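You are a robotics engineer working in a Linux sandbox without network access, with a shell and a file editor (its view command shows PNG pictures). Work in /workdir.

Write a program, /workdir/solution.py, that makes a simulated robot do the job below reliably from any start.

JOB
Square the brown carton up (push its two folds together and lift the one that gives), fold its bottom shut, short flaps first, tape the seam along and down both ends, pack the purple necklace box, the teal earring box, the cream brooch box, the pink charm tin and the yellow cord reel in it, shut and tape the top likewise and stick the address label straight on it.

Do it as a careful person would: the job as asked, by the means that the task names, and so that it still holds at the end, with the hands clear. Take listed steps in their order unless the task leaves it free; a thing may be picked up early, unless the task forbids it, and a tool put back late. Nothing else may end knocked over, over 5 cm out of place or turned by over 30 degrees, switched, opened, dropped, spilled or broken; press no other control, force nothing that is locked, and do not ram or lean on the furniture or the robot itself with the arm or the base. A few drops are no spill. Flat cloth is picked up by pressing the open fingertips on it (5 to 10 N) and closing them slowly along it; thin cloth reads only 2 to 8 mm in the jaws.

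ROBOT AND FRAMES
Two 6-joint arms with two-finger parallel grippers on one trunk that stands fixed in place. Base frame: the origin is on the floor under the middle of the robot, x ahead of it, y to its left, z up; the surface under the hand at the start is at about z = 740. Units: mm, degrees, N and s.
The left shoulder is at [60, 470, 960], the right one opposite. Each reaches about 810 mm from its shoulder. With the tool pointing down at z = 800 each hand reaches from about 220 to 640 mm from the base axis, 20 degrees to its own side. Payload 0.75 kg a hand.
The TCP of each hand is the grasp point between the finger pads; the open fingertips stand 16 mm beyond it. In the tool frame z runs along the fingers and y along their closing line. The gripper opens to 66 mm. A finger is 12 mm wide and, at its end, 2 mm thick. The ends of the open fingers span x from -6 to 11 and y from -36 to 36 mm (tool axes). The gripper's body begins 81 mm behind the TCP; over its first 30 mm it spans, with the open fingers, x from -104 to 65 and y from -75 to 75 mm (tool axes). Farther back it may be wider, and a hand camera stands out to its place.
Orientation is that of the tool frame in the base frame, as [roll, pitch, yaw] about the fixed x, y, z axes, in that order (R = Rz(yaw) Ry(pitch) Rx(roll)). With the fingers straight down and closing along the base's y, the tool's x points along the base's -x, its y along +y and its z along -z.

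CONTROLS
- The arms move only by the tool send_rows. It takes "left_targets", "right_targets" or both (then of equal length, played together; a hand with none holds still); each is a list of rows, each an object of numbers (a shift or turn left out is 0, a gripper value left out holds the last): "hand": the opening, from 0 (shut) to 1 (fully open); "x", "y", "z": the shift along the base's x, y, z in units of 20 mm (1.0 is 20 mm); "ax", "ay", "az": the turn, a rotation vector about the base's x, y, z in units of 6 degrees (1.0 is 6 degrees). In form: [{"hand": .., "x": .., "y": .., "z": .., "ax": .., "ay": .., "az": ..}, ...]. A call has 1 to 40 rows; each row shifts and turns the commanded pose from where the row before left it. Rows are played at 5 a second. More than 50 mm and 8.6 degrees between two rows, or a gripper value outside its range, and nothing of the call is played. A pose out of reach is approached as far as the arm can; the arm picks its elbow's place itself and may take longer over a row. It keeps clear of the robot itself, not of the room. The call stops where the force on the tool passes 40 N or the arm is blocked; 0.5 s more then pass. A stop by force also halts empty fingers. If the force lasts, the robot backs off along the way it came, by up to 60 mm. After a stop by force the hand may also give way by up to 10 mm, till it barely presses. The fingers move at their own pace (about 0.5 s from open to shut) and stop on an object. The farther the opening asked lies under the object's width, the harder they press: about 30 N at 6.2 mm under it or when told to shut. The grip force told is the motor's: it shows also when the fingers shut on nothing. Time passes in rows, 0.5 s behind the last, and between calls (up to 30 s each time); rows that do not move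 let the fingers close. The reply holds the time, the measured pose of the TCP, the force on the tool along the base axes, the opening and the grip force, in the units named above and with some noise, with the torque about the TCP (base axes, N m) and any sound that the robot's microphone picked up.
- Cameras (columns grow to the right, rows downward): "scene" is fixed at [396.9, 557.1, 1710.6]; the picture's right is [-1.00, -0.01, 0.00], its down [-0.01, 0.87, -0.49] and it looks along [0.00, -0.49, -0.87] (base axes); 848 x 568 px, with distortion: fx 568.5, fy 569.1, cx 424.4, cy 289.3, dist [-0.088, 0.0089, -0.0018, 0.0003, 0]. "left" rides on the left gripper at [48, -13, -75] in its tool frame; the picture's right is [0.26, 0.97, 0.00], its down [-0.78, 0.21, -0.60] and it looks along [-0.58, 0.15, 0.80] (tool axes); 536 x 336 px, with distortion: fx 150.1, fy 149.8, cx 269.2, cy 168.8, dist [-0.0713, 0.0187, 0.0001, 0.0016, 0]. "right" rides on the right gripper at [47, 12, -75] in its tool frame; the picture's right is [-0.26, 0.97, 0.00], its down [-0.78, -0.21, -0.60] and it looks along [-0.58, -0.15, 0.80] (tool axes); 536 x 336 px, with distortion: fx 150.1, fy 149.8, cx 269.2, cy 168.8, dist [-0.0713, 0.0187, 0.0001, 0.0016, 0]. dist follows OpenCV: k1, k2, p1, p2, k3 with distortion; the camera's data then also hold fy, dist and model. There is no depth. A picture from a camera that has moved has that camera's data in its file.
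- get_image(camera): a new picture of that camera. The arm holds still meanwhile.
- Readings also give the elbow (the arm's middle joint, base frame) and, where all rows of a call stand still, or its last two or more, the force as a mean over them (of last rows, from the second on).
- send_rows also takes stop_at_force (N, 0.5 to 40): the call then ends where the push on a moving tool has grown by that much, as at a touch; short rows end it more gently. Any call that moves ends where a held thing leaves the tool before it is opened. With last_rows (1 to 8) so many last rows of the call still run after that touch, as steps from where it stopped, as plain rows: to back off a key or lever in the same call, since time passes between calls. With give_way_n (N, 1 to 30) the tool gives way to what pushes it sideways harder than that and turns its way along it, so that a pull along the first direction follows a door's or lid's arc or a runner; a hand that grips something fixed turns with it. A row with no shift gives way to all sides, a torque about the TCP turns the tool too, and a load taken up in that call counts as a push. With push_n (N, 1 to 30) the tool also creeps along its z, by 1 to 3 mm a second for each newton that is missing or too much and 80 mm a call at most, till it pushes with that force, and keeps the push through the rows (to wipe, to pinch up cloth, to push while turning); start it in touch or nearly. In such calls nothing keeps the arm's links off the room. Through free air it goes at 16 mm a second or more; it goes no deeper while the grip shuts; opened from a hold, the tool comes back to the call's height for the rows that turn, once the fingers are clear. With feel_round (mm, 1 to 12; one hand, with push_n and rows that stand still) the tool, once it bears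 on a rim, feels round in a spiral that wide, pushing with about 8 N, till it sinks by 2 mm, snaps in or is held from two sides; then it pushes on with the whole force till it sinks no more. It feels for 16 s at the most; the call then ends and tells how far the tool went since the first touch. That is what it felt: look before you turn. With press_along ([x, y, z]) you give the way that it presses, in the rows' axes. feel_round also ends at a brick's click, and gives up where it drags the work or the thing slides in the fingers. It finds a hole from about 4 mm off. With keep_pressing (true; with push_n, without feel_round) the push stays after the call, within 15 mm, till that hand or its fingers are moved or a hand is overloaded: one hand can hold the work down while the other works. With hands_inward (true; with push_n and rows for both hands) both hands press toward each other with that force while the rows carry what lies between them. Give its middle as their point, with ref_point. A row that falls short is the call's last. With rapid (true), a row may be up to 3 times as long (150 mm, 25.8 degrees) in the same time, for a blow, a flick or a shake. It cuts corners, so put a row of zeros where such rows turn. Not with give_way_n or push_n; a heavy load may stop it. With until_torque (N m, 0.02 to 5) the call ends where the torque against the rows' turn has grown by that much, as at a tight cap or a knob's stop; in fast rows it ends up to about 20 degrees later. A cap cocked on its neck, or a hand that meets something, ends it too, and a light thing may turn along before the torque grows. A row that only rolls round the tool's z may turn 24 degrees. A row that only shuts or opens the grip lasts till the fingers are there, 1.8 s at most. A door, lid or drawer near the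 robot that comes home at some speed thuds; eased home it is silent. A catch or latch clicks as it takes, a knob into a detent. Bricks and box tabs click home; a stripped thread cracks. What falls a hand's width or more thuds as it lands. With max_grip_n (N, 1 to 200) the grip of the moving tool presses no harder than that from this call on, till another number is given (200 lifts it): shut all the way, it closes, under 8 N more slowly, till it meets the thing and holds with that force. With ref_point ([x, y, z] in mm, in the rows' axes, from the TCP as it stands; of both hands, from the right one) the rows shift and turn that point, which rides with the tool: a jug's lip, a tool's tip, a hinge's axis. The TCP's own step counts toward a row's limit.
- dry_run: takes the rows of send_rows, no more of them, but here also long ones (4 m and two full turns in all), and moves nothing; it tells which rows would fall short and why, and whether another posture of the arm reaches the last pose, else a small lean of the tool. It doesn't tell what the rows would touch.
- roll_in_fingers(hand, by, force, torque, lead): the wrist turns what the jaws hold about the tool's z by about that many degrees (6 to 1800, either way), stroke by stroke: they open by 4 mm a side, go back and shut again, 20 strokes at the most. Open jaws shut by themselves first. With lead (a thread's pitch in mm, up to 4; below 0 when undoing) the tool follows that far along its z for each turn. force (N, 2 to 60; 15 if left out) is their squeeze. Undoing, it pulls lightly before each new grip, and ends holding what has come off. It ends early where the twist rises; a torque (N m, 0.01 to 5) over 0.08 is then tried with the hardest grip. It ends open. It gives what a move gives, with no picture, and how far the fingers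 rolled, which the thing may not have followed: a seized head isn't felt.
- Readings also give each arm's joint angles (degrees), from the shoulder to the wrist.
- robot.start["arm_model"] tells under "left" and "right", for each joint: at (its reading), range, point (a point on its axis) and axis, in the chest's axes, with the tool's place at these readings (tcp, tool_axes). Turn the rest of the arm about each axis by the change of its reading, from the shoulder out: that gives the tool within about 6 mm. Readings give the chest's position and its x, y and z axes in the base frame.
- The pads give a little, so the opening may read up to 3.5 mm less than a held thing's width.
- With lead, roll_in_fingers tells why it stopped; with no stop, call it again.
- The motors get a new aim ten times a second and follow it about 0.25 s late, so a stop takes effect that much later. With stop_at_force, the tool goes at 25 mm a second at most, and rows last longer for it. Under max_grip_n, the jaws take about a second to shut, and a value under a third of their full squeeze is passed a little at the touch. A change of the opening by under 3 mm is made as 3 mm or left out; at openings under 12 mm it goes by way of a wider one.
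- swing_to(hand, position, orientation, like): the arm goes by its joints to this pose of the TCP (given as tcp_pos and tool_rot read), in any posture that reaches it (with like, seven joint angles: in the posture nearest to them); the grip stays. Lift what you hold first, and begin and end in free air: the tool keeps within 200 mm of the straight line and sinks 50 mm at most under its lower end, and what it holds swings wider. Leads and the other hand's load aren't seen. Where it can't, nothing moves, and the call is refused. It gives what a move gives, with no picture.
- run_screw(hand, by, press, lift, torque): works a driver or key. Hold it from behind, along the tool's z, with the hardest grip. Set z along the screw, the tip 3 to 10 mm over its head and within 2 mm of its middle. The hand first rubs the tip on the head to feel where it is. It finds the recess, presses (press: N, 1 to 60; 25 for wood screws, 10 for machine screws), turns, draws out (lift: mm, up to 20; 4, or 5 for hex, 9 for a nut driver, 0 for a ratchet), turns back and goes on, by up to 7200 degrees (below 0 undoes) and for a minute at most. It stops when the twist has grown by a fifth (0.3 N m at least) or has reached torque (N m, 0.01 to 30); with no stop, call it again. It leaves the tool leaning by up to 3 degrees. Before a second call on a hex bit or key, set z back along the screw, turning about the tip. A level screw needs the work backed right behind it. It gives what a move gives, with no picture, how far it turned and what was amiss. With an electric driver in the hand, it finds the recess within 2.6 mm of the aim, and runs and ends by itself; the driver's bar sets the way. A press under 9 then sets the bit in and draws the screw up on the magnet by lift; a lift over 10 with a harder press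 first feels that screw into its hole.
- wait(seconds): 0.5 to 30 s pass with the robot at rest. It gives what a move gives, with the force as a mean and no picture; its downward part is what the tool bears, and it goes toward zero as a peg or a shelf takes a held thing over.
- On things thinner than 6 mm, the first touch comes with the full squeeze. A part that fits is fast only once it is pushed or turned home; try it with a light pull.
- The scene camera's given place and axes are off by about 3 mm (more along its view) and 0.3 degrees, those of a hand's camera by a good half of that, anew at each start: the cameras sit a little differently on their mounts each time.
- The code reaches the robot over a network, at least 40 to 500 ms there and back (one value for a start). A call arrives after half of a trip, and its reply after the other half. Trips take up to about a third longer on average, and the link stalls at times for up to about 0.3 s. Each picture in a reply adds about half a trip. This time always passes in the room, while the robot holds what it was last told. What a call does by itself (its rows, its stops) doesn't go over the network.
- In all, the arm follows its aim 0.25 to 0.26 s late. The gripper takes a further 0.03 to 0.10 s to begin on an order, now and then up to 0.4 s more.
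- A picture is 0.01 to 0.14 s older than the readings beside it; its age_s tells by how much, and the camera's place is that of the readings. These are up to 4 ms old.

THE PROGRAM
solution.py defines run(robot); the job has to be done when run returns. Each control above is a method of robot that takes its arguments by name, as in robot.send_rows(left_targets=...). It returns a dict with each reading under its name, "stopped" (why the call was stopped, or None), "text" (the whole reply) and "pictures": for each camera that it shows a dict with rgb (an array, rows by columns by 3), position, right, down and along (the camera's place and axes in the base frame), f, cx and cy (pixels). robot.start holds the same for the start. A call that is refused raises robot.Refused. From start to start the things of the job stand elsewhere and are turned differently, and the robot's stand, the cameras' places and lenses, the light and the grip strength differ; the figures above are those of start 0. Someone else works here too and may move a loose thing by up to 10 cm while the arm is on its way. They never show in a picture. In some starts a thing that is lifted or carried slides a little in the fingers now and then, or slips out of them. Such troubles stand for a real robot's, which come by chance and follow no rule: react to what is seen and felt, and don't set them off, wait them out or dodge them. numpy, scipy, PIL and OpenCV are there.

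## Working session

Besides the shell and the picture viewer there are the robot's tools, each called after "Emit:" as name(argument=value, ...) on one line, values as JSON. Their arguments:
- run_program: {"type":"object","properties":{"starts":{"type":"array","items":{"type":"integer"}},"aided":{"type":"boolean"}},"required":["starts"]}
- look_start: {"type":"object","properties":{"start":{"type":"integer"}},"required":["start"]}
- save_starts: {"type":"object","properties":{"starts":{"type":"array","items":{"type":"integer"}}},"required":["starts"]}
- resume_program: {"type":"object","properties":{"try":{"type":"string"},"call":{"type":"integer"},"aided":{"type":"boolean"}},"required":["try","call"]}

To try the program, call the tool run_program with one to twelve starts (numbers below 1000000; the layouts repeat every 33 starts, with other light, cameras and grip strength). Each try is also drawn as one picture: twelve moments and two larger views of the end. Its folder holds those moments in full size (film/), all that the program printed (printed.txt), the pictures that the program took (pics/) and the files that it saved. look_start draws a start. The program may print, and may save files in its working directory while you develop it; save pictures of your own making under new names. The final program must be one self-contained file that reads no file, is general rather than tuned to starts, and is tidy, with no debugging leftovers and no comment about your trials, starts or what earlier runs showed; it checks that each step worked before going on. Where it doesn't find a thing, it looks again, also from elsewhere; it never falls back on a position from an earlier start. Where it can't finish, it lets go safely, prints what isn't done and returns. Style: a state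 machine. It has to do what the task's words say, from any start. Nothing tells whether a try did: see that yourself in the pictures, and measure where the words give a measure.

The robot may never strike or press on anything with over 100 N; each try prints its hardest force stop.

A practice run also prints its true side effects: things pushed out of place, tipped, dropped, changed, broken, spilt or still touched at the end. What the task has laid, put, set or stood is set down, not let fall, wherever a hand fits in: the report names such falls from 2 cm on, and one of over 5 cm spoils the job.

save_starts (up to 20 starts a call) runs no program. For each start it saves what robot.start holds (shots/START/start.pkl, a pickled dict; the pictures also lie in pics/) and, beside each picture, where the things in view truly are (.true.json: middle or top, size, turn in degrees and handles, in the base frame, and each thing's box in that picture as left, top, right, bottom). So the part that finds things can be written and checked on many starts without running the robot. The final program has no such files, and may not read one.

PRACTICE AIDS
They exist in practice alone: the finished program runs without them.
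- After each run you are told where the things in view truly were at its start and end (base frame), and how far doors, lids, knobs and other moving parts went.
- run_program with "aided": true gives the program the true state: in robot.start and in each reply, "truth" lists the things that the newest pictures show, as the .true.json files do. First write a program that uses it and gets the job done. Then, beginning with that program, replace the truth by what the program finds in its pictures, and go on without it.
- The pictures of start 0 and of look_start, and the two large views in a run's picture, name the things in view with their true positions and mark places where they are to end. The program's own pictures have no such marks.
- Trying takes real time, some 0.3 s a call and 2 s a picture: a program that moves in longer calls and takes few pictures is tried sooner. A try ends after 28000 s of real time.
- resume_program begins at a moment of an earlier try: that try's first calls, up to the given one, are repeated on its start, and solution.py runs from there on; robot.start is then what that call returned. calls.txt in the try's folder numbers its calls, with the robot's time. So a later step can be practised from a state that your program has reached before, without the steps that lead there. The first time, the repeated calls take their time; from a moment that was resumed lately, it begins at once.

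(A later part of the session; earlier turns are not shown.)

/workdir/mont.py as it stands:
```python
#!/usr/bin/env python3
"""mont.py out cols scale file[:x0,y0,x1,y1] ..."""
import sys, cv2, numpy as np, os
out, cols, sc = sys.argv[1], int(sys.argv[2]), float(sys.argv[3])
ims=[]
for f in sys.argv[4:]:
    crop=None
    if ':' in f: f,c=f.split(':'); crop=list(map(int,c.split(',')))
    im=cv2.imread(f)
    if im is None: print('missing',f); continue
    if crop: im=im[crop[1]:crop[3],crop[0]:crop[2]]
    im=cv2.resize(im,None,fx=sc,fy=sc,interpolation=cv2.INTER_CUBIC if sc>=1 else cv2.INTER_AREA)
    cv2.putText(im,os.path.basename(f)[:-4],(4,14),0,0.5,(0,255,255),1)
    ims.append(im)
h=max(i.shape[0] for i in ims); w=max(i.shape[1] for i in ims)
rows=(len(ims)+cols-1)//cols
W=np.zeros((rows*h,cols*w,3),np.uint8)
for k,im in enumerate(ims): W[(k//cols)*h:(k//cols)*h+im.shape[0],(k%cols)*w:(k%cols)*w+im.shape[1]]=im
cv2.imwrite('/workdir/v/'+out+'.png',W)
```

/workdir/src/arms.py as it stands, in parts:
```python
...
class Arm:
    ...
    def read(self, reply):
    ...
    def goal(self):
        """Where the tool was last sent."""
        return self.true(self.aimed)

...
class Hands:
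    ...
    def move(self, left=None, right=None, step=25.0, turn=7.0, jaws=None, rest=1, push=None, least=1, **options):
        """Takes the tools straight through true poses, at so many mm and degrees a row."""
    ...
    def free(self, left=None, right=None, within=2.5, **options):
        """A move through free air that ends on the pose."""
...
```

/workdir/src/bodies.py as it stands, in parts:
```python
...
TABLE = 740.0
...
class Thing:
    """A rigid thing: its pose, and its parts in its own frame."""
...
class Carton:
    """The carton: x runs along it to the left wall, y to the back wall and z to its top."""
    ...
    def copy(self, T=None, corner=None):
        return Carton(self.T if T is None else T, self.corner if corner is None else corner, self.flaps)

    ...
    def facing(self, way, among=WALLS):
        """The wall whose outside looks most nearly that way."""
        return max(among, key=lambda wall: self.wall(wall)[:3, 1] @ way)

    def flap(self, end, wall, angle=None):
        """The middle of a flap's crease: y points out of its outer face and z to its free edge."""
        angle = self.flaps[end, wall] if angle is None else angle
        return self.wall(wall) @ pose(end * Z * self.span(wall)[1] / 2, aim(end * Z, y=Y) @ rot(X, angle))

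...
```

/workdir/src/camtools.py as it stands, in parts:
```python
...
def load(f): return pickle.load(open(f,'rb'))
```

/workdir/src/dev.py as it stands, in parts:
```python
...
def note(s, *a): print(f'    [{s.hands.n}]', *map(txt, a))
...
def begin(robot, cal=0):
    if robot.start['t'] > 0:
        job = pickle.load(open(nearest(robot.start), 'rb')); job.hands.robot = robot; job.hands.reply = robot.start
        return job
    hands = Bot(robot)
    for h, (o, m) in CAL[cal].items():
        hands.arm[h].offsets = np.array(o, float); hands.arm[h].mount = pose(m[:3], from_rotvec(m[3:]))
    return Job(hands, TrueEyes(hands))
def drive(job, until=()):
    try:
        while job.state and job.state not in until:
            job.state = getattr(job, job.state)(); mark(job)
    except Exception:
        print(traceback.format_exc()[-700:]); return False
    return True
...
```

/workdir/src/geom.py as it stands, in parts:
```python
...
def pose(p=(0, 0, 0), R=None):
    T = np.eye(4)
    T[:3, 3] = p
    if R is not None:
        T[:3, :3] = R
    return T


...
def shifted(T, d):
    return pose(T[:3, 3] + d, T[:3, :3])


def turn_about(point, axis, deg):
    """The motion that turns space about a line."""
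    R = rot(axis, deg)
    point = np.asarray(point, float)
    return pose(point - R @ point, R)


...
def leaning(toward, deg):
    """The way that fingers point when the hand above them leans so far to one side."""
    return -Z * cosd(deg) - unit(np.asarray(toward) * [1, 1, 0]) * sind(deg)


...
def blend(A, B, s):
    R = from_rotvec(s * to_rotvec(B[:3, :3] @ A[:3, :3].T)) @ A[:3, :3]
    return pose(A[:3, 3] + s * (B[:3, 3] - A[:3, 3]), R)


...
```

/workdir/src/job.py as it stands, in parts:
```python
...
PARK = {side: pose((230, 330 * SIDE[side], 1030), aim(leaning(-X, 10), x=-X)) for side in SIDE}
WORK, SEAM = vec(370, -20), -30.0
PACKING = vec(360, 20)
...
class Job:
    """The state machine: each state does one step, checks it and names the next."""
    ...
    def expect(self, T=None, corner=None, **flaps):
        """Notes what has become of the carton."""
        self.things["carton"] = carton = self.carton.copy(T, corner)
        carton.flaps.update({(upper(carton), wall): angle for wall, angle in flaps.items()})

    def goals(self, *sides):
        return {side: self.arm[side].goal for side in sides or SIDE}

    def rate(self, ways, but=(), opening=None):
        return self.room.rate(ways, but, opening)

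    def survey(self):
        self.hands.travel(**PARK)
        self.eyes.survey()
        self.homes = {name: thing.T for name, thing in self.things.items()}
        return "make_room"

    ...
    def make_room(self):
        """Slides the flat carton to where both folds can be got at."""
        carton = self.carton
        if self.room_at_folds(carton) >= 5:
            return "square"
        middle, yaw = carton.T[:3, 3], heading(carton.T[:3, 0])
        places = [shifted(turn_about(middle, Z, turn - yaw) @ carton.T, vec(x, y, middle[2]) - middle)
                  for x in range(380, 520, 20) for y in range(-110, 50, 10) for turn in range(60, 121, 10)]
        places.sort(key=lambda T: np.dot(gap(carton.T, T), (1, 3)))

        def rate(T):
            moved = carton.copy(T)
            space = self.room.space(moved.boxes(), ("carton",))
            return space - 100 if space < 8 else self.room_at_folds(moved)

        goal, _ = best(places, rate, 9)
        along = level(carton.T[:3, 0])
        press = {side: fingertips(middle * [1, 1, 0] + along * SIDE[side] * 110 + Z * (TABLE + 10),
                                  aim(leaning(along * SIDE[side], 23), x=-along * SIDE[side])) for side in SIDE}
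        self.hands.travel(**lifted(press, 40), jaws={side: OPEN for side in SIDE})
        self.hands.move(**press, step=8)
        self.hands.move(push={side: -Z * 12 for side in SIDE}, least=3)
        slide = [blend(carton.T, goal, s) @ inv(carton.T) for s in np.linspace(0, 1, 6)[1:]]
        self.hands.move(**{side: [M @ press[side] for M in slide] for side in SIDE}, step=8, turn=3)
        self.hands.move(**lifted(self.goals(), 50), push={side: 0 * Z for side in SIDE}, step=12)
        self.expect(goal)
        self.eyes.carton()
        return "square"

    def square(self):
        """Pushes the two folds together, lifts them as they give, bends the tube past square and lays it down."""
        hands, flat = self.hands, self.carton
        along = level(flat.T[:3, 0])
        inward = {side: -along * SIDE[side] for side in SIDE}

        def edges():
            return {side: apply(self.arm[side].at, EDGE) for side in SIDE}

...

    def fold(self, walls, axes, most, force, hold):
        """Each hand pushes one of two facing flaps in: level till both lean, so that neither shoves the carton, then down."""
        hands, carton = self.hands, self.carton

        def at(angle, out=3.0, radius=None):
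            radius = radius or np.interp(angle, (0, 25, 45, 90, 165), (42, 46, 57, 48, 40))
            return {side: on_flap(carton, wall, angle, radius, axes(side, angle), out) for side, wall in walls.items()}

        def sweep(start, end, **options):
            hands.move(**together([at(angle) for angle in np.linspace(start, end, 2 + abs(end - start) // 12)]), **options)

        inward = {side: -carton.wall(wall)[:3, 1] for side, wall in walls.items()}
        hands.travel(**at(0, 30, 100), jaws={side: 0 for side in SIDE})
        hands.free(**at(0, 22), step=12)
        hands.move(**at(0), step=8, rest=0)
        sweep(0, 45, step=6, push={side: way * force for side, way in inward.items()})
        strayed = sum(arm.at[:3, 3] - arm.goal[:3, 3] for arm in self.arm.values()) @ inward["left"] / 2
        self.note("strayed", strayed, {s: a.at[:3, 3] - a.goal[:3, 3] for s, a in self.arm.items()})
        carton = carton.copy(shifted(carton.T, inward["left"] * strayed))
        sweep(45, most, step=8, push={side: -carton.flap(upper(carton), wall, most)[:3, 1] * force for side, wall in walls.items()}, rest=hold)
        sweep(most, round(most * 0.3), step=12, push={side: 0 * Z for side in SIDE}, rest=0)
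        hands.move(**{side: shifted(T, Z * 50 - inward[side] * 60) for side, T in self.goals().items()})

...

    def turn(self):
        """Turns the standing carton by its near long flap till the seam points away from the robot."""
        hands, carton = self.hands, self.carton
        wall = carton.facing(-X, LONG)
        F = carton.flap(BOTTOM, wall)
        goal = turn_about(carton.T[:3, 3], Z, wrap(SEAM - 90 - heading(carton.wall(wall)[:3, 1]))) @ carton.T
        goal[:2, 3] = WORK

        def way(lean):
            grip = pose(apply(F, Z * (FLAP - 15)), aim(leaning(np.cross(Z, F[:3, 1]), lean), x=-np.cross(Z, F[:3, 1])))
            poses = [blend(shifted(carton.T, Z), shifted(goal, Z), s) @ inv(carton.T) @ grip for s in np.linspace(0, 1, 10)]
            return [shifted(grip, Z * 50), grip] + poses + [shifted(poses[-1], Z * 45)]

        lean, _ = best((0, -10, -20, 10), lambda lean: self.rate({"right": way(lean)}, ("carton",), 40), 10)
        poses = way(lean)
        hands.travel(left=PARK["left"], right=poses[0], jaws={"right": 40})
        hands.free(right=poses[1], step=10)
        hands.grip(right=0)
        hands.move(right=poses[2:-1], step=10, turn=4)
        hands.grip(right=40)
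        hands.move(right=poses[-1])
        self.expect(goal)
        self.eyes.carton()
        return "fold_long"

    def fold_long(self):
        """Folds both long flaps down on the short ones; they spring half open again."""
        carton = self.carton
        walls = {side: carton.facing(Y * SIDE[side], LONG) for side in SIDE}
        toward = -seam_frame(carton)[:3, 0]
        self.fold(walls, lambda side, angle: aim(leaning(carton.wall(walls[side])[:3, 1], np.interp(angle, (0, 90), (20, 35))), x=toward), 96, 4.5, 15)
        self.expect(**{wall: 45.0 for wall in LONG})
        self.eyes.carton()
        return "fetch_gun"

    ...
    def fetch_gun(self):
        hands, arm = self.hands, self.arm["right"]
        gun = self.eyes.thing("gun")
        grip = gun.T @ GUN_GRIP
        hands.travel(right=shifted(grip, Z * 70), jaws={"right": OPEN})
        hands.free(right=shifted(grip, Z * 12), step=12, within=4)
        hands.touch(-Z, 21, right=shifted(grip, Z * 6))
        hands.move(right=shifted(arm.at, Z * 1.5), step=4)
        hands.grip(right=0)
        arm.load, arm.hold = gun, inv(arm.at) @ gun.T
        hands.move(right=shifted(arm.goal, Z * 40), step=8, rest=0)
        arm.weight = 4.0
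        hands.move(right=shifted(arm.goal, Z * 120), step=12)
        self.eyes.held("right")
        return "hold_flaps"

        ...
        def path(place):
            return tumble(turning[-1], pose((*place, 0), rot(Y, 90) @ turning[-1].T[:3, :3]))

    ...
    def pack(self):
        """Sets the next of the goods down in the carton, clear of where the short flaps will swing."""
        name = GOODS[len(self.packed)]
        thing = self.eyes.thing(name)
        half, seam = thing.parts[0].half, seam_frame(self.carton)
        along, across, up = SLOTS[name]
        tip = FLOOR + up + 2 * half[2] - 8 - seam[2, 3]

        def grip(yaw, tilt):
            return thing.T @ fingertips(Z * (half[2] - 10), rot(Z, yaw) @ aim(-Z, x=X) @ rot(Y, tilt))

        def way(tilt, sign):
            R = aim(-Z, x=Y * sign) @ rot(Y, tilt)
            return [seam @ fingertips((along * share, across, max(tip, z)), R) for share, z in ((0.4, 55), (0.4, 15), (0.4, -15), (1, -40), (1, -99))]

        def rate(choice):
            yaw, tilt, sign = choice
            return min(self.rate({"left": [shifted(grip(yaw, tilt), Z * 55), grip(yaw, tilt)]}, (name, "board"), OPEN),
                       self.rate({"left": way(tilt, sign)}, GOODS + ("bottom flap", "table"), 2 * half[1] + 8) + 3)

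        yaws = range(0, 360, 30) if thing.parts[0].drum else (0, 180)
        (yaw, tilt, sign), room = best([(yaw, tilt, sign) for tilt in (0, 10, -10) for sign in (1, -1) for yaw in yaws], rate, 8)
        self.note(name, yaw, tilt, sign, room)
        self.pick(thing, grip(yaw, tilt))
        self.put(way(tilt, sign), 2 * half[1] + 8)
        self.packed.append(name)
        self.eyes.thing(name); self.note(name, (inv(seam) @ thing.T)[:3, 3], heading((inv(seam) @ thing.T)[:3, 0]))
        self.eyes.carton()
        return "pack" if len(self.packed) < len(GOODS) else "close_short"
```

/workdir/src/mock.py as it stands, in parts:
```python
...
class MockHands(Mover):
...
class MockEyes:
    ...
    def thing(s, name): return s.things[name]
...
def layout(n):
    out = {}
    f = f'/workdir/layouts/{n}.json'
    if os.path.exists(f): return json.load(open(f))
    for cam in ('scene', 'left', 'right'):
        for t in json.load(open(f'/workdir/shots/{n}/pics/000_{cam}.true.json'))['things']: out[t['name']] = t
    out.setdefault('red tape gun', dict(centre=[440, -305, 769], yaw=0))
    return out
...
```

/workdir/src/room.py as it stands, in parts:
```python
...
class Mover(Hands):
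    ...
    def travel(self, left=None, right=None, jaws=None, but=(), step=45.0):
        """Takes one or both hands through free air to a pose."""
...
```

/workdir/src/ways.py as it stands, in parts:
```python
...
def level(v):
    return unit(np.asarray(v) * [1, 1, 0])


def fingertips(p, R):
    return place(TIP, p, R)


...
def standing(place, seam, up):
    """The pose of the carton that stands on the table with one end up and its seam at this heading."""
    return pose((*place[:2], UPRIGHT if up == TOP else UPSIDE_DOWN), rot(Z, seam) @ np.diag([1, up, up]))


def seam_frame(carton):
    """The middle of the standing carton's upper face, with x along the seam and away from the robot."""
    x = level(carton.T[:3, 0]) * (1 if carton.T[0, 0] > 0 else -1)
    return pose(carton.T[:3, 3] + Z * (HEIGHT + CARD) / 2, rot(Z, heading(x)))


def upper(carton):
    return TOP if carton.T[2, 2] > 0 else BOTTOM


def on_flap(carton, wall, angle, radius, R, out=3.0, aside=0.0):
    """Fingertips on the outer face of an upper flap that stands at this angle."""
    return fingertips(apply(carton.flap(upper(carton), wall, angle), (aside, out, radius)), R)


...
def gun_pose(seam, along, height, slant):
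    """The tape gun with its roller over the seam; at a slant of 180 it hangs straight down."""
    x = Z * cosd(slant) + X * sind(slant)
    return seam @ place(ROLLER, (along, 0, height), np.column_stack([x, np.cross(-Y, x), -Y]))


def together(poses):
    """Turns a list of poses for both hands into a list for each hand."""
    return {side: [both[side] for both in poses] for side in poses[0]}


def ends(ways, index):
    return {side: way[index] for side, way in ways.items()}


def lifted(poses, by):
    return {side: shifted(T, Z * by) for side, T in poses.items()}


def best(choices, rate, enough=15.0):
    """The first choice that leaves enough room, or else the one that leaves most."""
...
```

View /workdir/v/m.png

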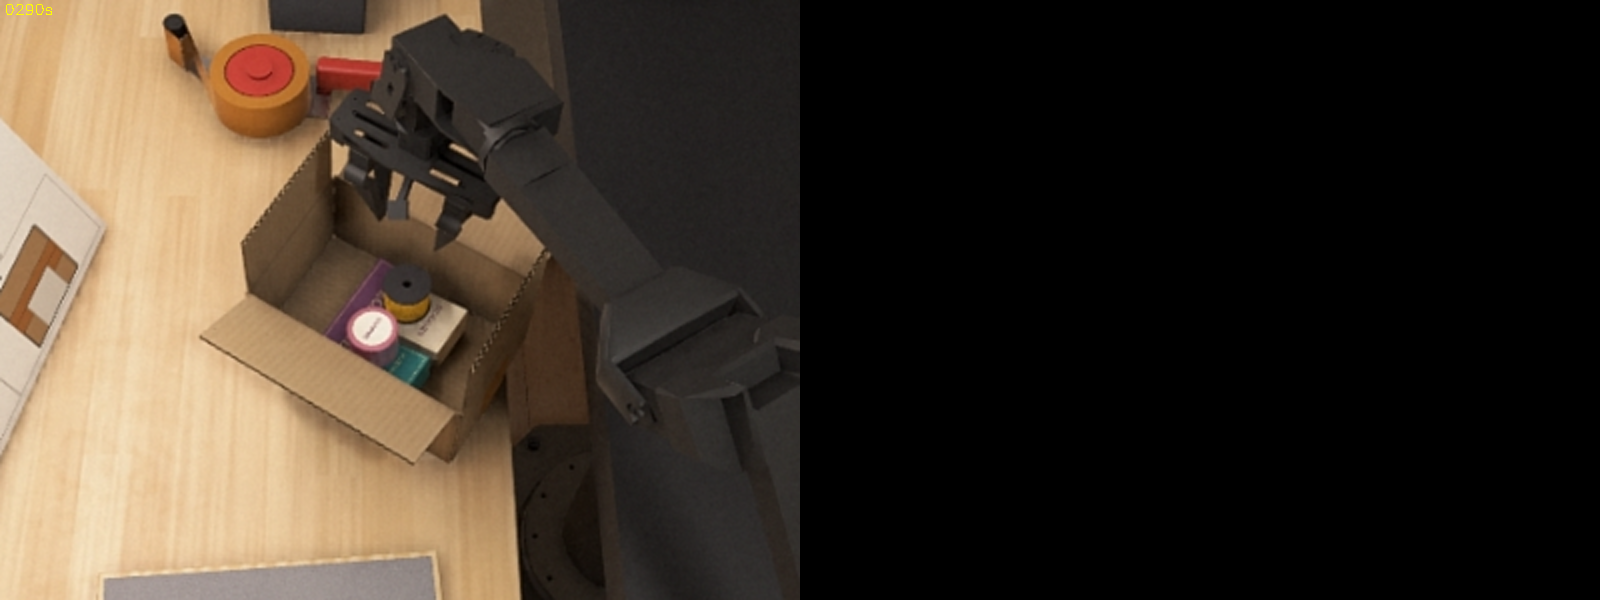

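```bash
cd /workdir/src; python3 - <<'E'
s=open('job.py').read()
a=s.index('    def fold(self'); b=s.index('    def turn(self)')
s=s[:a]+'''    def fold(self, choices, most, force, hold):
        """Each hand pushes one of two facing flaps in: level till both lean, so that neither shoves the carton, then down."""
        hands, carton = self.hands, self.carton
        end = upper(carton)

        def at(choice, angle, out=0.0, up=0.0):
            poses = {}
            for side, (wall, leans, aside, x) in choice.items():
                outward = carton.wall(wall)[:3, 1]
                R = aim(rot(outward, aside) @ leaning(outward, np.interp(angle, *leans)), x=x)
                radius = np.interp(angle, (0, 25, 45, 90, 165), (44, 46, 57, 48, 40))
                T = on_flap(carton, wall, angle, radius, R) if angle >= 0 else shifted(on_flap(carton, wall, angle, FLAP, R), -Z * (FLAP - radius))
                poses[side] = shifted(T, outward * out + Z * up)
            return poses

        def sweep(choice, start, stop):
            return together([at(choice, angle) for angle in np.linspace(start, stop, 2 + round(abs(stop - start)) // 12)])

        first = min(0, *(carton.flaps[end, wall] for wall, *_ in choices[0].values()))
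        choice, room = best(choices, lambda choice: self.rate(together([at(choice, first, 28, 55), at(choice, first, 20)] + [
            at(choice, angle) for angle in np.linspace(first, most, 6)]), ("carton",) + GOODS, 0), 8)
        self.note(choice, room)
        walls = {side: wall for side, (wall, *_) in choice.items()}
        inward = {side: -carton.wall(wall)[:3, 1] for side, wall in walls.items()}
        hands.travel(**at(choice, first, 28, 55), jaws={side: 0 for side in SIDE})
        hands.free(**at(choice, first, 20), step=12)
        hands.move(**at(choice, first), step=8, rest=0)
        hands.move(**sweep(choice, first, 45), step=6, push={side: way * force for side, way in inward.items()})
        strayed = sum(arm.at[:3, 3] - arm.goal[:3, 3] for arm in self.arm.values()) @ inward["left"] / 2
        self.note("strayed", strayed, {s: a.at[:3, 3] - a.goal[:3, 3] for s, a in self.arm.items()}); self.eyes.carton(keep=False)
        carton = carton.copy(shifted(carton.T, inward["left"] * strayed))
        hands.move(**sweep(choice, 45, most), step=8, push={side: -carton.flap(end, wall, most)[:3, 1] * force for side, wall in walls.items()}, rest=hold)
        self.eyes.carton(keep=False)
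        hands.move(**sweep(choice, most, most * 0.3), step=12, push={side: 0 * Z for side in SIDE}, rest=0)
        hands.move(**{side: shifted(T, Z * 50 - inward[side] * 35) for side, T in self.goals().items()})

    def fold_short(self):
        """Bends both short flaps far in, so that they come to rest shut."""
        carton = self.carton
        walls = {side: carton.facing(vec(-0.5, 1, 0) * SIDE[side], SHORT) for side in SIDE}
        crease = np.cross(Z, carton.wall(walls["left"])[:3, 1])
        crease *= np.sign(crease @ -X)
        leans = (90, 140, 175), (15, 0, -6)
        self.fold([{"left": (walls["left"], leans, left, crease * a), "right": (walls["right"], leans, right, crease * b)}
                   for left, right in ((0, 0), (0, 15), (0, -15), (0, 25), (0, -25)) for a in (1, -1) for b in (1, -1)], 165, 3, 30)
        self.expect(**{wall: 90.0 for wall in SHORT})
        self.eyes.carton()
        return "turn" if upper(carton) == BOTTOM else "fold_long"

'''+s[b:]
s=s.replace('''        self.fold(walls, lambda side, angle: aim(leaning(carton.wall(walls[side])[:3, 1], np.interp(angle, (0, 90), (20, 35))), x=toward), 96, 4.5, 15)''','''        leans = (0, 90), (20, 35)
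        self.fold([{"left": (walls["left"], leans, 0, toward), "right": (walls["right"], leans, aside, toward)} for aside in (0, 12, -12)],
                  96, 4.5 if upper(carton) == BOTTOM else 6, 15)''')
s=s.replace('else "close_short"','else "fold_short"').replace('''        self.eyes.thing("gun")
        return "flip"''','''        self.eyes.thing("gun")
        return "flip" if upper(self.carton) == BOTTOM else "fetch_label"''')
open('job.py','w').write(s)
E
cat > /tmp/t.py <<'E'
import sys; sys.path[:0]=['/workdir/src']
from mock import *
hands=MockHands(pickle.load(open('/workdir/shots/0/start.pkl','rb'))); job=Job(hands,MockEyes(hands,layout(0))); job.survey()
c=Carton(standing(eval(sys.argv[1]),float(sys.argv[2]),TOP),90)
for w in WALLS: c.flaps[BOTTOM,w]=90
for w in LONG: c.flaps[TOP,w]=-68
job.things['carton']=c; job.state='fold_short'
job.note=lambda *a: print(*a) if isinstance(a[0],dict) else 0
while job.state and hasattr(job,job.state):
    job.hands.worst={}; st=job.state; t=time.time(); job.state=getattr(job,st)(); print(st, '%.1f'%(time.time()-t), {k:round(v) for k,v in job.hands.worst.items() if v<10})
E
python3 /tmp/t.py 359,16 -32 2>&1| cut -c1-250
```

```text
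{'left': ('right', ((90, 140, 175), (15, 0, -6)), 0, array([-0.5, -0.8,  0. ])), 'right': ('left', ((90, 140, 175), (15, 0, -6)), 25, array([-0.5, -0.8,  0. ]))} 6.335145804439499
fold_short 1.0 {}
{'left': ('back', ((0, 90), (20, 35)), 0, array([-0.8,  0.5, -0. ])), 'right': ('front', ((0, 90), (20, 35)), 0, array([-0.8,  0.5, -0. ]))} 8.351666942171882
fold_long 1.1 {'ease r': 8}
fetch_gun 0.2 {'gun r': -10}
hold_flaps 0.1 {}
tape_far_end 0.8 {}
tape_seam 1.1 {}
tape_near_end 0.4 {'ease r': 9}
return_gun 0.3 {}
```

```bash
cd /workdir; sed -i 's/self.note(choice, room)/self.note([c[2] for c in choice.values()], room)/' src/job.py; cat > /workdir/solution.py <<'E'
import sys; sys.path[:0]=['/workdir/src','/workdir/exp']
from dev import *
def run(robot):
    j=begin(robot); j.state='fold_short'; drive(j,('fetch_label',))
E
```

```text
(no output)
```

Emit:
resume_program(try="082_start0", call=291, aided=true)

```text
start 0: the program ran to its end; ended at 819 s after 79 calls; force stops 0; side effects: order carton back top is still touched; order gun is still touched; picture: runs/083_start0/film.png
truly, at the start (base frame, mm): brown carton middle [484.0, 89.0, 742.0], turned -87.0 degrees; purple necklace box middle [355.0, 327.0, 765.0], turned 92.0 degrees; teal earring box middle [459.0, 288.0, 767.0], turned 92.0 degrees; cream brooch box middle [451.0, 381.0, 766.0], turned 92.0 degrees; pink charm tin middle [558.0, 296.0, 768.0], turned 95.0 degrees; yellow cord reel middle [551.0, 390.0, 769.0], turned 95.0 degrees; address label middle [405.0, -452.0, 815.0], turned -93.0 degrees; brown carton back bottom flap middle [402.0, -65.0, 751.0], turned to 0.0 degrees (shut 90.0, open 0.0); brown carton back wall middle [491.0, -61.0, 751.0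], turned to 178.0 degrees (shut 90.0, open 0.0); brown carton front bottom flap middle [396.0, 85.0, 742.0], turned to 0.0 degrees (shut 90.0, open 0.0); brown carton left bottom flap middle [398.0, 120.0, 748.0], turned to 0.0 degrees (shut 90.0, open 0.0); brown carton back top flap middle [580.0, -57.0, 751.0], turned to 0.0 degrees (shut 90.0, open 0.0); brown carton left wall middle [483.0, 124.0, 748.0], turned to 2.0 degrees (shut 90.0, open 0.0); red tape gun middle [450.0, -293.0, 769.0], turned -3.0 degrees; grey project board middle [460.0, 336.0, 745.0], turned 95.0 degrees; brown carton front top flap middle [573.0, 92.0, 742.0], turned to 0.0 degrees (shut 90.0, open 0.0)
truly, at the end (base frame, mm): brown carton middle [319.0, -51.0, 792.0], turned 147.0 degrees; yellow cord reel middle [343.0, -9.0, 793.0], turned 57.0 degrees; address label middle [405.0, -452.0, 815.0], turned -93.0 degrees; brown carton back top flap middle [376.0, 49.0, 843.0], turned to 90.4 degrees (shut 90.0, open 0.0); brown carton back wall middle [397.0, 81.0, 792.0], turned to 92.6 degrees (shut 90.0, open 0.0); red tape gun middle [225.0, 99.0, 997.0], turned -33.0 degrees; brown carton right top flap middle [297.0, 56.0, 836.0], turned to 95.0 degrees (shut 90.0, open 0.0); brown carton left top flap middle [419.0, -26.0, 836.0], turned to 94.5 degrees (shut 90.0, open 0.0); brown carton front top flap middle [340.0, -19.0, 843.0], turned to 90.4 degrees (shut 90.0, open 0.0); brown carton left wall middle [452.0, -46.0, 792.0], turned to 87.4 degrees (shut 90.0, open 0.0); brown carton right wall middle [264.0, 76.0, 792.0], turned to 87.4 degrees (shut 90.0, open 0.0); grey project board middle [460.0, 336.0, 745.0], turned 95.0 degrees; carton leaflet middle [798.0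, 58.0, 873.0], turned -105.0 degrees
truly, parts that move: brown carton back bottom flap turns from 90 (shut) to 0 (open) degrees: 0 at the start, 0 to 90.3 on the way, 90.2 at the end; brown carton back wall turns from 90 (shut) to 0 (open) degrees: 178 at the start, 92.5 to 178 on the way, 92.6 at the end; brown carton front bottom flap turns from 90 (shut) to 0 (open) degrees: 0 at the start, 0 to 90.3 on the way, 90.2 at the end; brown carton left bottom flap turns from 90 (shut) to 0 (open) degrees: 0 at the start, 0 to 92.4 on the way, 89.9 at the end; brown carton back top flap turns from 90 (shut) to 0 (open) degrees: 0 at the start, -114.4 to 90.5 on the way, 90.4 at the end; brown carton left wall turns from 90 (shut) to 0 (open) degrees: 2 at the start, 2 to 87.4 on the way, 87.4 at the end; brown carton front top flap turns from 90 (shut) to 0 (open) degrees: 0 at the start, -115.9 to 90.4 on the way, 90.4 at the end; brown carton right top flap turns from 90 (shut) to 0 (open) degrees: 0.4 at the start, 0.3 to 157.9 on the way, 95 at the end
4,-0.54,-0.00 z=-0.00,-0.00,1.00 th=87.4 B=90,90,90,90 T=42,94,45,95 off 1/0
    [313]  c=359,14,792 x=0.84,-0.54,0.00 z=-0.00,-0.00,1.00 th=87.4 B=90,90,90,90 T=90,94,90,95 off 1/0
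    [316]  c=359,14,792 x=0.84,-0.54,-0.00 z=0.00,-0.00,1.00 th=87.4 B=90,90,90,90 T=41,94,42,95 off 1/0
[317] t=699 fetch_gun
    [332]  gun off -3,3,0 5,-1,-2 roller 405,-186,72 slant 94 axis 2,57 j=22
[333] t=726 hold_flaps
    [337]  c=358,15,792 x=0.84,-0.54,-0.00 z=0.00,0.00,1.00 th=87.4 B=90,90,90,90 T=90,94,90,95 off 1/0
[338] t=741 tape_far_end
    [341]  gun off 2,5,-0 3,-1,-2 roller 155,19,36 slant 191 axis -3,-5 j=22
    [342] roll ((150.0, -38, 205.0),) 0.0 0.0 rips 0 T -0.0
    [343] roll ((125.0, -38, 205.0),) -17 0.0 rips 2 T -0.7
    [344]  gun off -0,-0,7 -1,5,-0 roller 128,3,-60 slant 197 axis 4,-0 j=24
    [345] roll ((125.0, -10, 205.0),) -17 0.0 rips 1 T -1.0
    [346] roll ((125.0, 2, 205.0),) -17 0.0 rips 0 T -1.1
    [347]  gun off 0,-0,8 -0,5,0 roller 128,5,-22 slant 196 axis 4,-0 j=24
    [348] roll ((115.0, 10, 205.0),) 0.0 0.0 rips 1 T 0.1
    [350]  gun off 1,-0,5 1,4,-0 roller 127,1,-9 slant 200 axis -1,1 j=23
    [351] roll ((104.0, 16, 175),) 0.0 0.0 rips 0 T 0.2
[352] t=769 tape_seam
    [353] roll ((104.0, 16, 172.0),) 0.0 0.0 rips 0 T 0.2
    [354] roll ((104.0, 11.5, 172.0),) 0.0 10 rips 1 T 0.3
    [355] roll ((22, 11.5, 163.42),) 0.0 10 rips 4 T 0.1
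    [362]  gun off 0,-1,-4 -0,-3,1 roller 12,1,12 slant 168 axis -1,0 j=22
    [363] roll ((22, 16, 163.42),) 0.0 0.0 rips 0 T 0.3
    [364] roll ((22, 11.5, 163.42),) 0.0 10 rips 0 T 0.1
    [366] roll ((-100.0, 11.5, 150.0),) 0.0 10 rips 6 T -0.1
[367] t=815 tape_near_end
    [368] roll ((-100.0, 15, 138),) 0.0 0.0 rips 0 T 0.5
    [370]  gun off -0,-0,-0 -1,2,1 roller -104,-1,12 slant 139 axis -0,0 j=22
SLANT), rest=0)
    ~~~~~~~~~^^^^^^^^^^^^^^^^^^^^^^^^^^^^^^^^^^^^^^^^^^^^^^^^^^^^^^^
  File "/workdir/src/job.py", line 311, in roll
    hands.move(right=[gun_pose(seam, *place) @ inv(self.arm["right"].hold) for place in way] or None,
    ~~~~~~~~~~^^^^^^^^^^^^^^^^^^^^^^^^^^^^^^^^^^^^^^^^^^^^^^^^^^^^^^^^^^^^^^^^^^^^^^^^^^^^^^^^^^^^^^^
               push={"right": seam[:3, 0] * along - Z * down}, step=step, turn=3, **options)
               ^^^^^^^^^^^^^^^^^^^^^^^^^^^^^^^^^^^^^^^^^^^^^^^^^^^^^^^^^^^^^^^^^^^^^^^^^^^^^
  File "/workdir/src/arms.py", line 177, in move
    raise Trouble(f"the {s} hand cannot reach {np.round(T[:3, 3])}")
arms.Trouble: the right hand cannot reach [148. 166. 991.]
```

```bash
cd /workdir
head -12 runs/083_start0/printed.txt | cut -c1-150; cat > exp/k2.py <<'E'
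import sys; sys.path[:0]=['/workdir/src']
from mock import *
hands=MockHands(pickle.load(open('/workdir/shots/0/start.pkl','rb'))); room=hands.room; arm=hands.arm['right']
arm.load=Thing('gun',np.eye(4),SHAPES['gun']); arm.opening=22
def ease(up,x,y,seam):
    S=seam_frame(Carton(standing((x,y),seam,up),90)); out=[]
    for places in ([(RIM+25,-38,205),(RIM+25,0,205),(RIM-10,10,205)],[(100,12,172),(0,12,161),(-100,12,150)],[(6-RIM,16,132),(-RIM-4,8,124),(-RIM-5,-46,124),(-RIM-25,-25,132),(-RIM-30,20,142)]):
        r=99
        for play in (-5,5):
            arm.hold=inv(GUN_GRIP)@turn_about((-38,-17,0),Z,play)
            r=min(r,room.rate({'right':[gun_pose(S,*p)@inv(arm.hold) for p in places]},boxes=FURNITURE[1:]))
        out.append(max(-9,round(r)))
    return min(out[:2]),out[2]
for up in (BOTTOM,TOP):
  for seam in (-35,-28,-20):
    print('up',up,'seam',seam)
    for y in (0,-20,-40,-60):
        print('  y',y,[ease(up,x,y,seam) for x in (345,360,375,390,405)])
E
python3 exp/k2.py
```

```text
    [291] [0, 25] 6.4
    [297] strayed 3.0 {l:0.5,-2.4,0.8 r:3.6,-2.6,1.7}
    [298]  c=358,16,792 x=0.84,-0.55,-0.00 z=0.00,0.00,1.00 th=87.4 B=90,90,90,90 T=-69,42,-68,44 off 1/0
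    [301]  c=359,16,792 x=0.84,-0.55,-0.00 z=0.00,0.00,1.00 th=87.4 B=90,90,90,90 T=-69,157,-68,158 off 1/0
    [304]  c=359,16,792 x=0.84,-0.54,-0.00 z=0.00,0.00,1.00 th=87.4 B=90,90,90,90 T=-69,95,-68,95 off 1/0
[305] t=670 fold_long
    [305] [0, 0] 9.6
    [310] strayed 0.0 {l:-1.3,-3.0,-0.5 r:4.5,0.8,1.6}
    [311]  c=359,15,792 x=0.84,-0.54,-0.00 z=-0.00,-0.00,1.00 th=87.4 B=90,90,90,90 T=42,94,45,95 off 1/0
    [313]  c=359,14,792 x=0.84,-0.54,0.00 z=-0.00,-0.00,1.00 th=87.4 B=90,90,90,90 T=90,94,90,95 off 1/0
    [316]  c=359,14,792 x=0.84,-0.54,-0.00 z=0.00,-0.00,1.00 th=87.4 B=90,90,90,90 T=41,94,42,95 off 1/0
[317] t=699 fetch_gun
up -1 seam -35
  y 0 [(19, -6), (15, -5), (9, -4), (2, -3), (-4, -2)]
  y -20 [(25, 3), (18, 5), (12, 6), (5, 7), (-2, 7)]
  y -40 [(27, 13), (21, 14), (14, 15), (7, 16), (1, 16)]
  y -60 [(28, 22), (23, 24), (16, 24), (10, 25), (3, 25)]
up -1 seam -28
  y 0 [(3, 15), (-4, 16), (-9, 17), (-9, 17), (-9, 18)]
  y -20 [(6, 24), (-1, 25), (-7, 26), (-9, 26), (-9, 26)]
  y -40 [(9, 33), (2, 34), (-5, 34), (-9, 35), (-9, 35)]
  y -60 [(11, 37), (5, 37), (-2, 38), (-9, 38), (-9, 39)]
up -1 seam -20
  y 0 [(-9, 36), (-9, 37), (-9, 37), (-9, 38), (-9, 38)]
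  y -20 [(-9, 39), (-9, 40), (-9, 40), (-9, 41), (-9, 41)]
  y -40 [(-9, 40), (-9, 43), (-9, 44), (-9, 42), (-9, 41)]
  y -60 [(-9, 40), (-9, 45), (-9, 44), (-9, 42), (-9, 40)]
up 1 seam -35
  y 0 [(17, 2), (18, 3), (19, 4), (14, 5), (8, 6)]
  y -20 [(16, 4), (17, 13), (17, 14), (17, 15), (10, 15)]
  y -40 [(15, 4), (16, 18), (17, 19), (17, 19), (13, 20)]
  y -60 [(14, 4), (15, 19), (16, 23), (17, 23), (15, 23)]
up 1 seam -28
  y 0 [(15, -5), (8, 10), (1, 20), (-6, 21), (-9, 21)]
  y -20 [(17, -5), (11, 10), (4, 23), (-3, 24), (-9, 25)]
  y -40 [(17, -5), (14, 10), (7, 23), (0, 28), (-7, 28)]
  y -60 [(15, -5), (15, 10), (10, 23), (3, 29), (-4, 31)]
up 1 seam -20
  y 0 [(-7, -5), (-9, 4), (-9, 19), (-9, 25), (-9, 31)]
  y -20 [(-4, -5), (-9, 4), (-9, 19), (-9, 25), (-9, 32)]
  y -40 [(-1, -5), (-7, 4), (-9, 19), (-9, 25), (-9, 32)]
  y -60 [(2, -5), (-5, 4), (-9, 19), (-9, 25), (-9, 32)]
```

```bash
cd /workdir/src; python3 - <<'E'
s=open('job.py').read()
s=s.replace("WORK, SEAM = vec(370, -20), -30.0","WORK, SEAM = vec(368, -40), -33.0")
a=s.index("        along = level(carton.T[:3, 0])\n        press = "); b=s.index("    def square(self)")
s=s[:a]+'''        self.slide(goal, middle * [1, 1, 0] + Z * (TABLE + 10), level(carton.T[:3, 0]) * 110, 40)
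        return "square"

    def slide(self, goal, middle, apart, above):
        """Both hands press on the carton, to either side of its middle, and slide it over the table."""
        hands = self.hands
        moves = [blend(self.carton.T, goal, s) @ inv(self.carton.T) for s in np.linspace(0, 1, 6)]

        def ways(choice):
            out = {}
            for side, (lean, roll) in zip(SIDE, choice):
                way = apart * SIDE[side]
                T = fingertips(middle + way, aim(leaning(way, lean), x=-way) @ rot(Z, roll))
                out[side] = [shifted(T, Z * above)] + [M @ T for M in moves]
            return out

        stances = [(lean, roll) for lean in (7, 15, 23) for roll in (0, 90, -90)]
        left, right = ([stance for stance in stances if self.rate({side: ways((stance, stance))[side]}, ("carton", "table"), 20) > 6] or stances[-3:]
                       for side in SIDE)
        choice, room = best([(a, b) for a in left for b in right], lambda choice: self.rate(ways(choice), ("carton", "table"), 20), 8)
        self.note(choice, room)
        poses = ways(choice)
        hands.travel(**ends(poses, 0), jaws={side: 20 for side in SIDE})
        hands.move(**ends(poses, 1), step=8, rest=0)
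        hands.move(push={side: -Z * 14 for side in SIDE}, least=3)
        hands.move(**{side: way[2:] for side, way in poses.items()}, step=8, turn=3)
        hands.move(**lifted(self.goals(), above), push={side: 0 * Z for side in SIDE}, step=12)
        self.expect(goal)
        self.eyes.carton()

'''+s[b:]
s=s.replace('''        self.eyes.carton()
        return "fetch_gun"
''','''        self.eyes.carton()
        return "line_up"

    def line_up(self):
        """Slides the shut carton to where the gun can reach both its ends."""
        carton, seam = self.carton, seam_frame(self.carton)
        goal = pose((*WORK, seam[2, 3]), rot(Z, SEAM))
        off, askew = gap(seam, goal)
        if off < 15 and askew < 3:
            return "fetch_gun"
        self.slide(goal @ inv(seam) @ carton.T, seam[:3, 3], seam[:3, 1] * 52, 60)
        return "line_up"
''')
open('job.py','w').write(s)
E
sed -i 's/if isinstance(a\[0\],dict) else 0/if isinstance(a[0],tuple) else 0/' /tmp/t.py; python3 /tmp/t.py 359,16 -32 2>&1| cut -c1-250; python3 mock.py "[0]" spread v
cat > /workdir/solution.py <<'E'
import sys; sys.path[:0]=['/workdir/src','/workdir/exp']
from dev import *
def run(robot):
    j=begin(robot); j.state='line_up'; drive(j,('fetch_label',))
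E
```

```text
fold_short 0.9 {}
fold_long 1.0 {'ease r': 8}
((15, 0), (15, 90)) 10.161078776159608
line_up 1.0 {'ease l': 6}
line_up 0.0 {}
fetch_gun 0.4 {'gun r': -10}
hold_flaps 0.3 {'ease l': 9}
tape_far_end 0.6 {}
tape_seam 1.2 {}
tape_near_end 0.5 {}
return_gun 0.3 {}
0 survey {} 0.2s cpu, 2 s
0 make_room {} 3.0s cpu, 11 s
0 square {} 1.2s cpu, 50 s
0 stand_up {} 1.2s cpu, 21 s
0 fold_short {} 1.3s cpu, 22 s
0 turn {} 0.4s cpu, 14 s
0 fold_long {'ease l': -5} 0.7s cpu, 18 s
0 line_up {} 0.0s cpu, 0 s
0 fetch_gun {'gun r': -10} 0.2s cpu, 14 s
0 hold_flaps {'ease l': -2} 0.3s cpu, 9 s
0 tape_far_end {} 0.5s cpu, 23 s
0 tape_seam {} 1.1s cpu, 34 s
0 tape_near_end {} 0.4s cpu, 21 s
0 return_gun {} 0.7s cpu, 17 s
0 flip {} 1.1s cpu, 23 s
0 stand_upright {} 3.4s cpu, 32 s
```

Emit:
resume_program(try="083_start0", call=317, aided=true)

```text
start 0: the program ran to its end; ended at 888 s after 88 calls; force stops 0; side effects: none; picture: runs/084_start0/film.png
truly, at the start (base frame, mm): brown carton middle [484.0, 89.0, 742.0], turned -87.0 degrees; purple necklace box middle [355.0, 327.0, 765.0], turned 92.0 degrees; teal earring box middle [459.0, 288.0, 767.0], turned 92.0 degrees; cream brooch box middle [451.0, 381.0, 766.0], turned 92.0 degrees; pink charm tin middle [558.0, 296.0, 768.0], turned 95.0 degrees; yellow cord reel middle [551.0, 390.0, 769.0], turned 95.0 degrees; address label middle [405.0, -452.0, 815.0], turned -93.0 degrees; brown carton back bottom flap middle [402.0, -65.0, 751.0], turned to 0.0 degrees (shut 90.0, open 0.0); brown carton back wall middle [491.0, -61.0, 751.0], turned to 178.0 degrees (shut 90.0, open 0.0); brown carton front bottom flap middle [396.0, 85.0, 742.0], turned to 0.0 degrees (shut 90.0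, open 0.0); brown carton left bottom flap middle [398.0, 120.0, 748.0], turned to 0.0 degrees (shut 90.0, open 0.0); brown carton back top flap middle [580.0, -57.0, 751.0], turned to 0.0 degrees (shut 90.0, open 0.0); brown carton left wall middle [483.0, 124.0, 748.0], turned to 2.0 degrees (shut 90.0, open 0.0); red tape gun middle [450.0, -293.0, 769.0], turned -3.0 degrees; grey project board middle [460.0, 336.0, 745.0], turned 95.0 degrees; brown carton front top flap middle [573.0, 92.0, 742.0], turned to 0.0 degrees (shut 90.0, open 0.0)
truly, at the end (base frame, mm): brown carton middle [326.0, -98.0, 792.0], turned 146.0 degrees; address label middle [405.0, -452.0, 815.0], turned -93.0 degrees; red tape gun middle [451.0, -293.0, 769.0], turned -4.0 degrees; label feeder middle [431.0, -453.0, 777.0], turned -93.0 degrees; brown carton left wall middle [459.0, -95.0, 792.0], turned to 87.4 degrees (shut 90.0, open 0.0); brown carton left top flap middle [427.0, -75.0, 836.0], turned to 94.4 degrees (shut 90.0, open 0.0); brown carton front top flap middle [348.0, -66.0, 843.0], turned to 90.4 degrees (shut 90.0, open 0.0); brown carton back top flap middle [386.0, 1.0, 843.0], turned to 90.4 degrees (shut 90.0, open 0.0); brown carton right top flap middle [307.0, 10.0, 836.0], turned to 94.9 degrees (shut 90.0, open 0.0); brown carton back wall middle [407.0, 33.0, 792.0], turned to 92.6 degrees (shut 90.0, open 0.0); brown carton right wall middle [274.0, 31.0, 792.0], turned to 87.4 degrees (shut 90.0, open 0.0); grey project board middle [460.0, 336.0, 745.0], turned 95.0 degrees
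truly, parts that move: brown carton back bottom flap turns from 90 (shut) to 0 (open) degrees: 0 at the start, 0 to 90.3 on the way, 90 at the end; brown carton back wall turns from 90 (shut) to 0 (open) degrees: 178 at the start, 92.6 to 178 on the way, 92.6 at the end; brown carton front bottom flap turns from 90 (shut) to 0 (open) degrees: 0 at the start, 0 to 90.3 on the way, 90 at the end; brown carton left bottom flap turns from 90 (shut) to 0 (open) degrees: 0 at the start, 0 to 90 on the way, 89.7 at the end; brown carton back top flap turns from 90 (shut) to 0 (open) degrees: 0 at the start, -67.9 to 90.4 on the way, 90.4 at the end; brown carton left wall turns from 90 (shut) to 0 (open) degrees: 2 at the start, 2 to 87.4 on the way, 87.4 at the end; brown carton front top flap turns from 90 (shut) to 0 (open) degrees: 0 at the start, -68.9 to 90.4 on the way, 90.4 at the end; brown carton left top flap turns from 90 (shut) to 0 (open) degrees: 0 at the start, 0 to 157 on the way, 94.4 at the end
    [317] ((7, 0), (23, 90)) 8.6
    [324]  c=368,-33,792 x=0.83,-0.56,0.00 z=-0.00,-0.00,1.00 th=87.4 B=90,90,90,90 T=41,94,44,95 off 7/1
[325] t=719 line_up
[326] t=720 fetch_gun
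    [341]  gun off 1,0,-1 3,1,1 roller 375,-140,76 slant 91 axis 1,57 j=22
[342] t=744 hold_flaps
    [347]  c=367,-33,792 x=0.83,-0.56,-0.00 z=-0.00,-0.00,1.00 th=87.4 B=90,90,90,90 T=90,94,90,95 off 1/0
[348] t=763 tape_far_end
    [351]  gun off 1,1,-0 2,-1,2 roller 155,2,37 slant 191 axis -1,-1 j=22
    [352] roll ((150.0, -38, 205.0),) 0.0 0.0 rips 0 T 0.0
    [353] roll ((125.0, -38, 205.0),) -17 0.0 rips 2 T -1.0
    [354]  gun off -1,0,6 1,3,-1 roller 126,3,-59 slant 197 axis 5,-1 j=23
    [355] roll ((125.0, -10, 205.0),) -17 0.0 rips 1 T -1.1
    [356] roll ((125.0, 2, 205.0),) -17 0.0 rips 1 T -0.9
    [357]  gun off -1,1,7 -0,3,-1 roller 126,5,-19 slant 197 axis 5,-1 j=24
    [358] roll ((115.0, 10, 205.0),) 0.0 0.0 rips 0 T -0.1
    [360]  gun off -1,1,4 1,2,-1 roller 126,2,-8 slant 201 axis 1,-1 j=23
    [361] roll ((104.0, 16, 175),) 0.0 0.0 rips 0 T 0.3
[362] t=792 tape_seam
    [363] roll ((104.0, 16, 172.0),) 0.0 0.0 rips 0 T 0.3
    [364] roll ((104.0, 11.5, 172.0),) 0.0 10 rips 1 T 0.1
    [365] roll ((22, 11.5, 163.42),) 0.0 10 rips 4 T 0.1
    [372]  gun off -0,-0,-5 -0,-2,0 roller 9,-4,12 slant 169 axis -0,0 j=22
    [373] roll ((22, 16, 163.42),) 0.0 0.0 rips 0 T 0.3
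    [374] roll ((22, 11.5, 163.42),) 0.0 10 rips 0 T 0.0
    [376] roll ((-100.0, 11.5, 150.0),) 0.0 10 rips 6 T -0.2
[377] t=837 tape_near_end
    [378] roll ((-100.0, 15, 138),) 0.0 0.0 rips 0 T 0.5
    [380]  gun off -0,-1,-0 -2,2,0 roller -102,-0,14 slant 139 axis -1,-0 j=22
    [381] roll ((-129.0, 8, 124.0),) 0.0 0.0 rips 0 T 0.6
    [382] roll ((-130.0, -6, 124.0),) 0.0 0.0 rips 0 T 0.2
    [383] roll ((-125.0, -6, 124.0),) 13 0.0 rips 1 T 1.0
    [384]  gun off 2,-1,-5 2,-2,1 roller -129,2,-23 slant 131 axis -3,-2 j=22
    [385] roll ((-125.0, -46, 124.0),) 13 0.0 rips 2 T 1.0
    [386]  gun off 2,-2,-5 2,-3,2 roller -128,-1,-63 slant 132 axis -5,-2 j=23
    [387] roll ((-150.0, -25, 132),) 0.0 0.0 rips 1 T 0.0
    [388] heard: snap
    [388] roll ((-135.0, 60, 155),) 0.0 0.0 rips 0 T -0.1
[390] t=863 return_gun
    [394]  gun off -4,5,-1 3,-1,-8 roller 362,-139,-24 slant 99 axis 4,57 j=22
[405] t=888 fetch_label
```

```bash
cd /workdir
ls runs/084_start0/*.png | tail -5; cat runs/050_start0/solution.py | head -60; cd runs/084_start0; python3 /workdir/mont.py m 2 2 0402s.png:50,60,650,460 0403l.png:0,0,536,336
```

```text
runs/084_start0/0394r.png
runs/084_start0/0402s.png
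runs/084_start0/0403l.png
runs/084_start0/0404r.png
runs/084_start0/film.png
import sys; sys.path.insert(0,'/workdir/src')
from dev import *
def lab(b,n,cams=('scene','right')):
    see(b,n,cams,quiet=1); t=b.truth.get('address label'); f=b.truth.get('label feeder')
    b.show(n,'r'); print('    ',t and {k:v for k,v in t.items() if k not in('name','box')}, f and f['centre'])
def run(robot):
    b=Bot(robot); see(b,'s'); F=pose((405,-452,815),rot(Z,-3))
    for hd,tilt in ((-40,30),):
        z=rot(Z,hd)@vec(cosd(tilt),0,-sind(tilt))
        for sx in (1,-1):
            R=F[:3,:3]@aim(z,x=sx*np.cross(Z,z)); T=tip(apply(F,(-41,18,0)),R); print(sx,b.R.solve(T),b.R.solve(shifted(T,-R[:,2]*30)))
    R=F[:3,:3]@aim(z,x=np.cross(Z,z)); T=tip(apply(F,(-41,18,0)),R)
    pre=shifted(T,-unit(R[:,2]*[1,1,0])*35)
    b.glide(right=[shifted(pre,Z*130),shifted(pre,Z*40)],jaws=dict(right=30)); b.free(right=pre,step=10); lab(b,'pre')
    b.move(right=T,step=6); lab(b,'in')
    b.grip(right=0,rest=5); lab(b,'grip')
    b.move(right=shifted(T,vec(-20,0,15)),step=4); lab(b,'p1')
    b.move(right=shifted(T,vec(-30,10,60)),step=6); lab(b,'p2')
    b.move(right=shifted(T,vec(30,120,120)),step=10); lab(b,'p3')
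```

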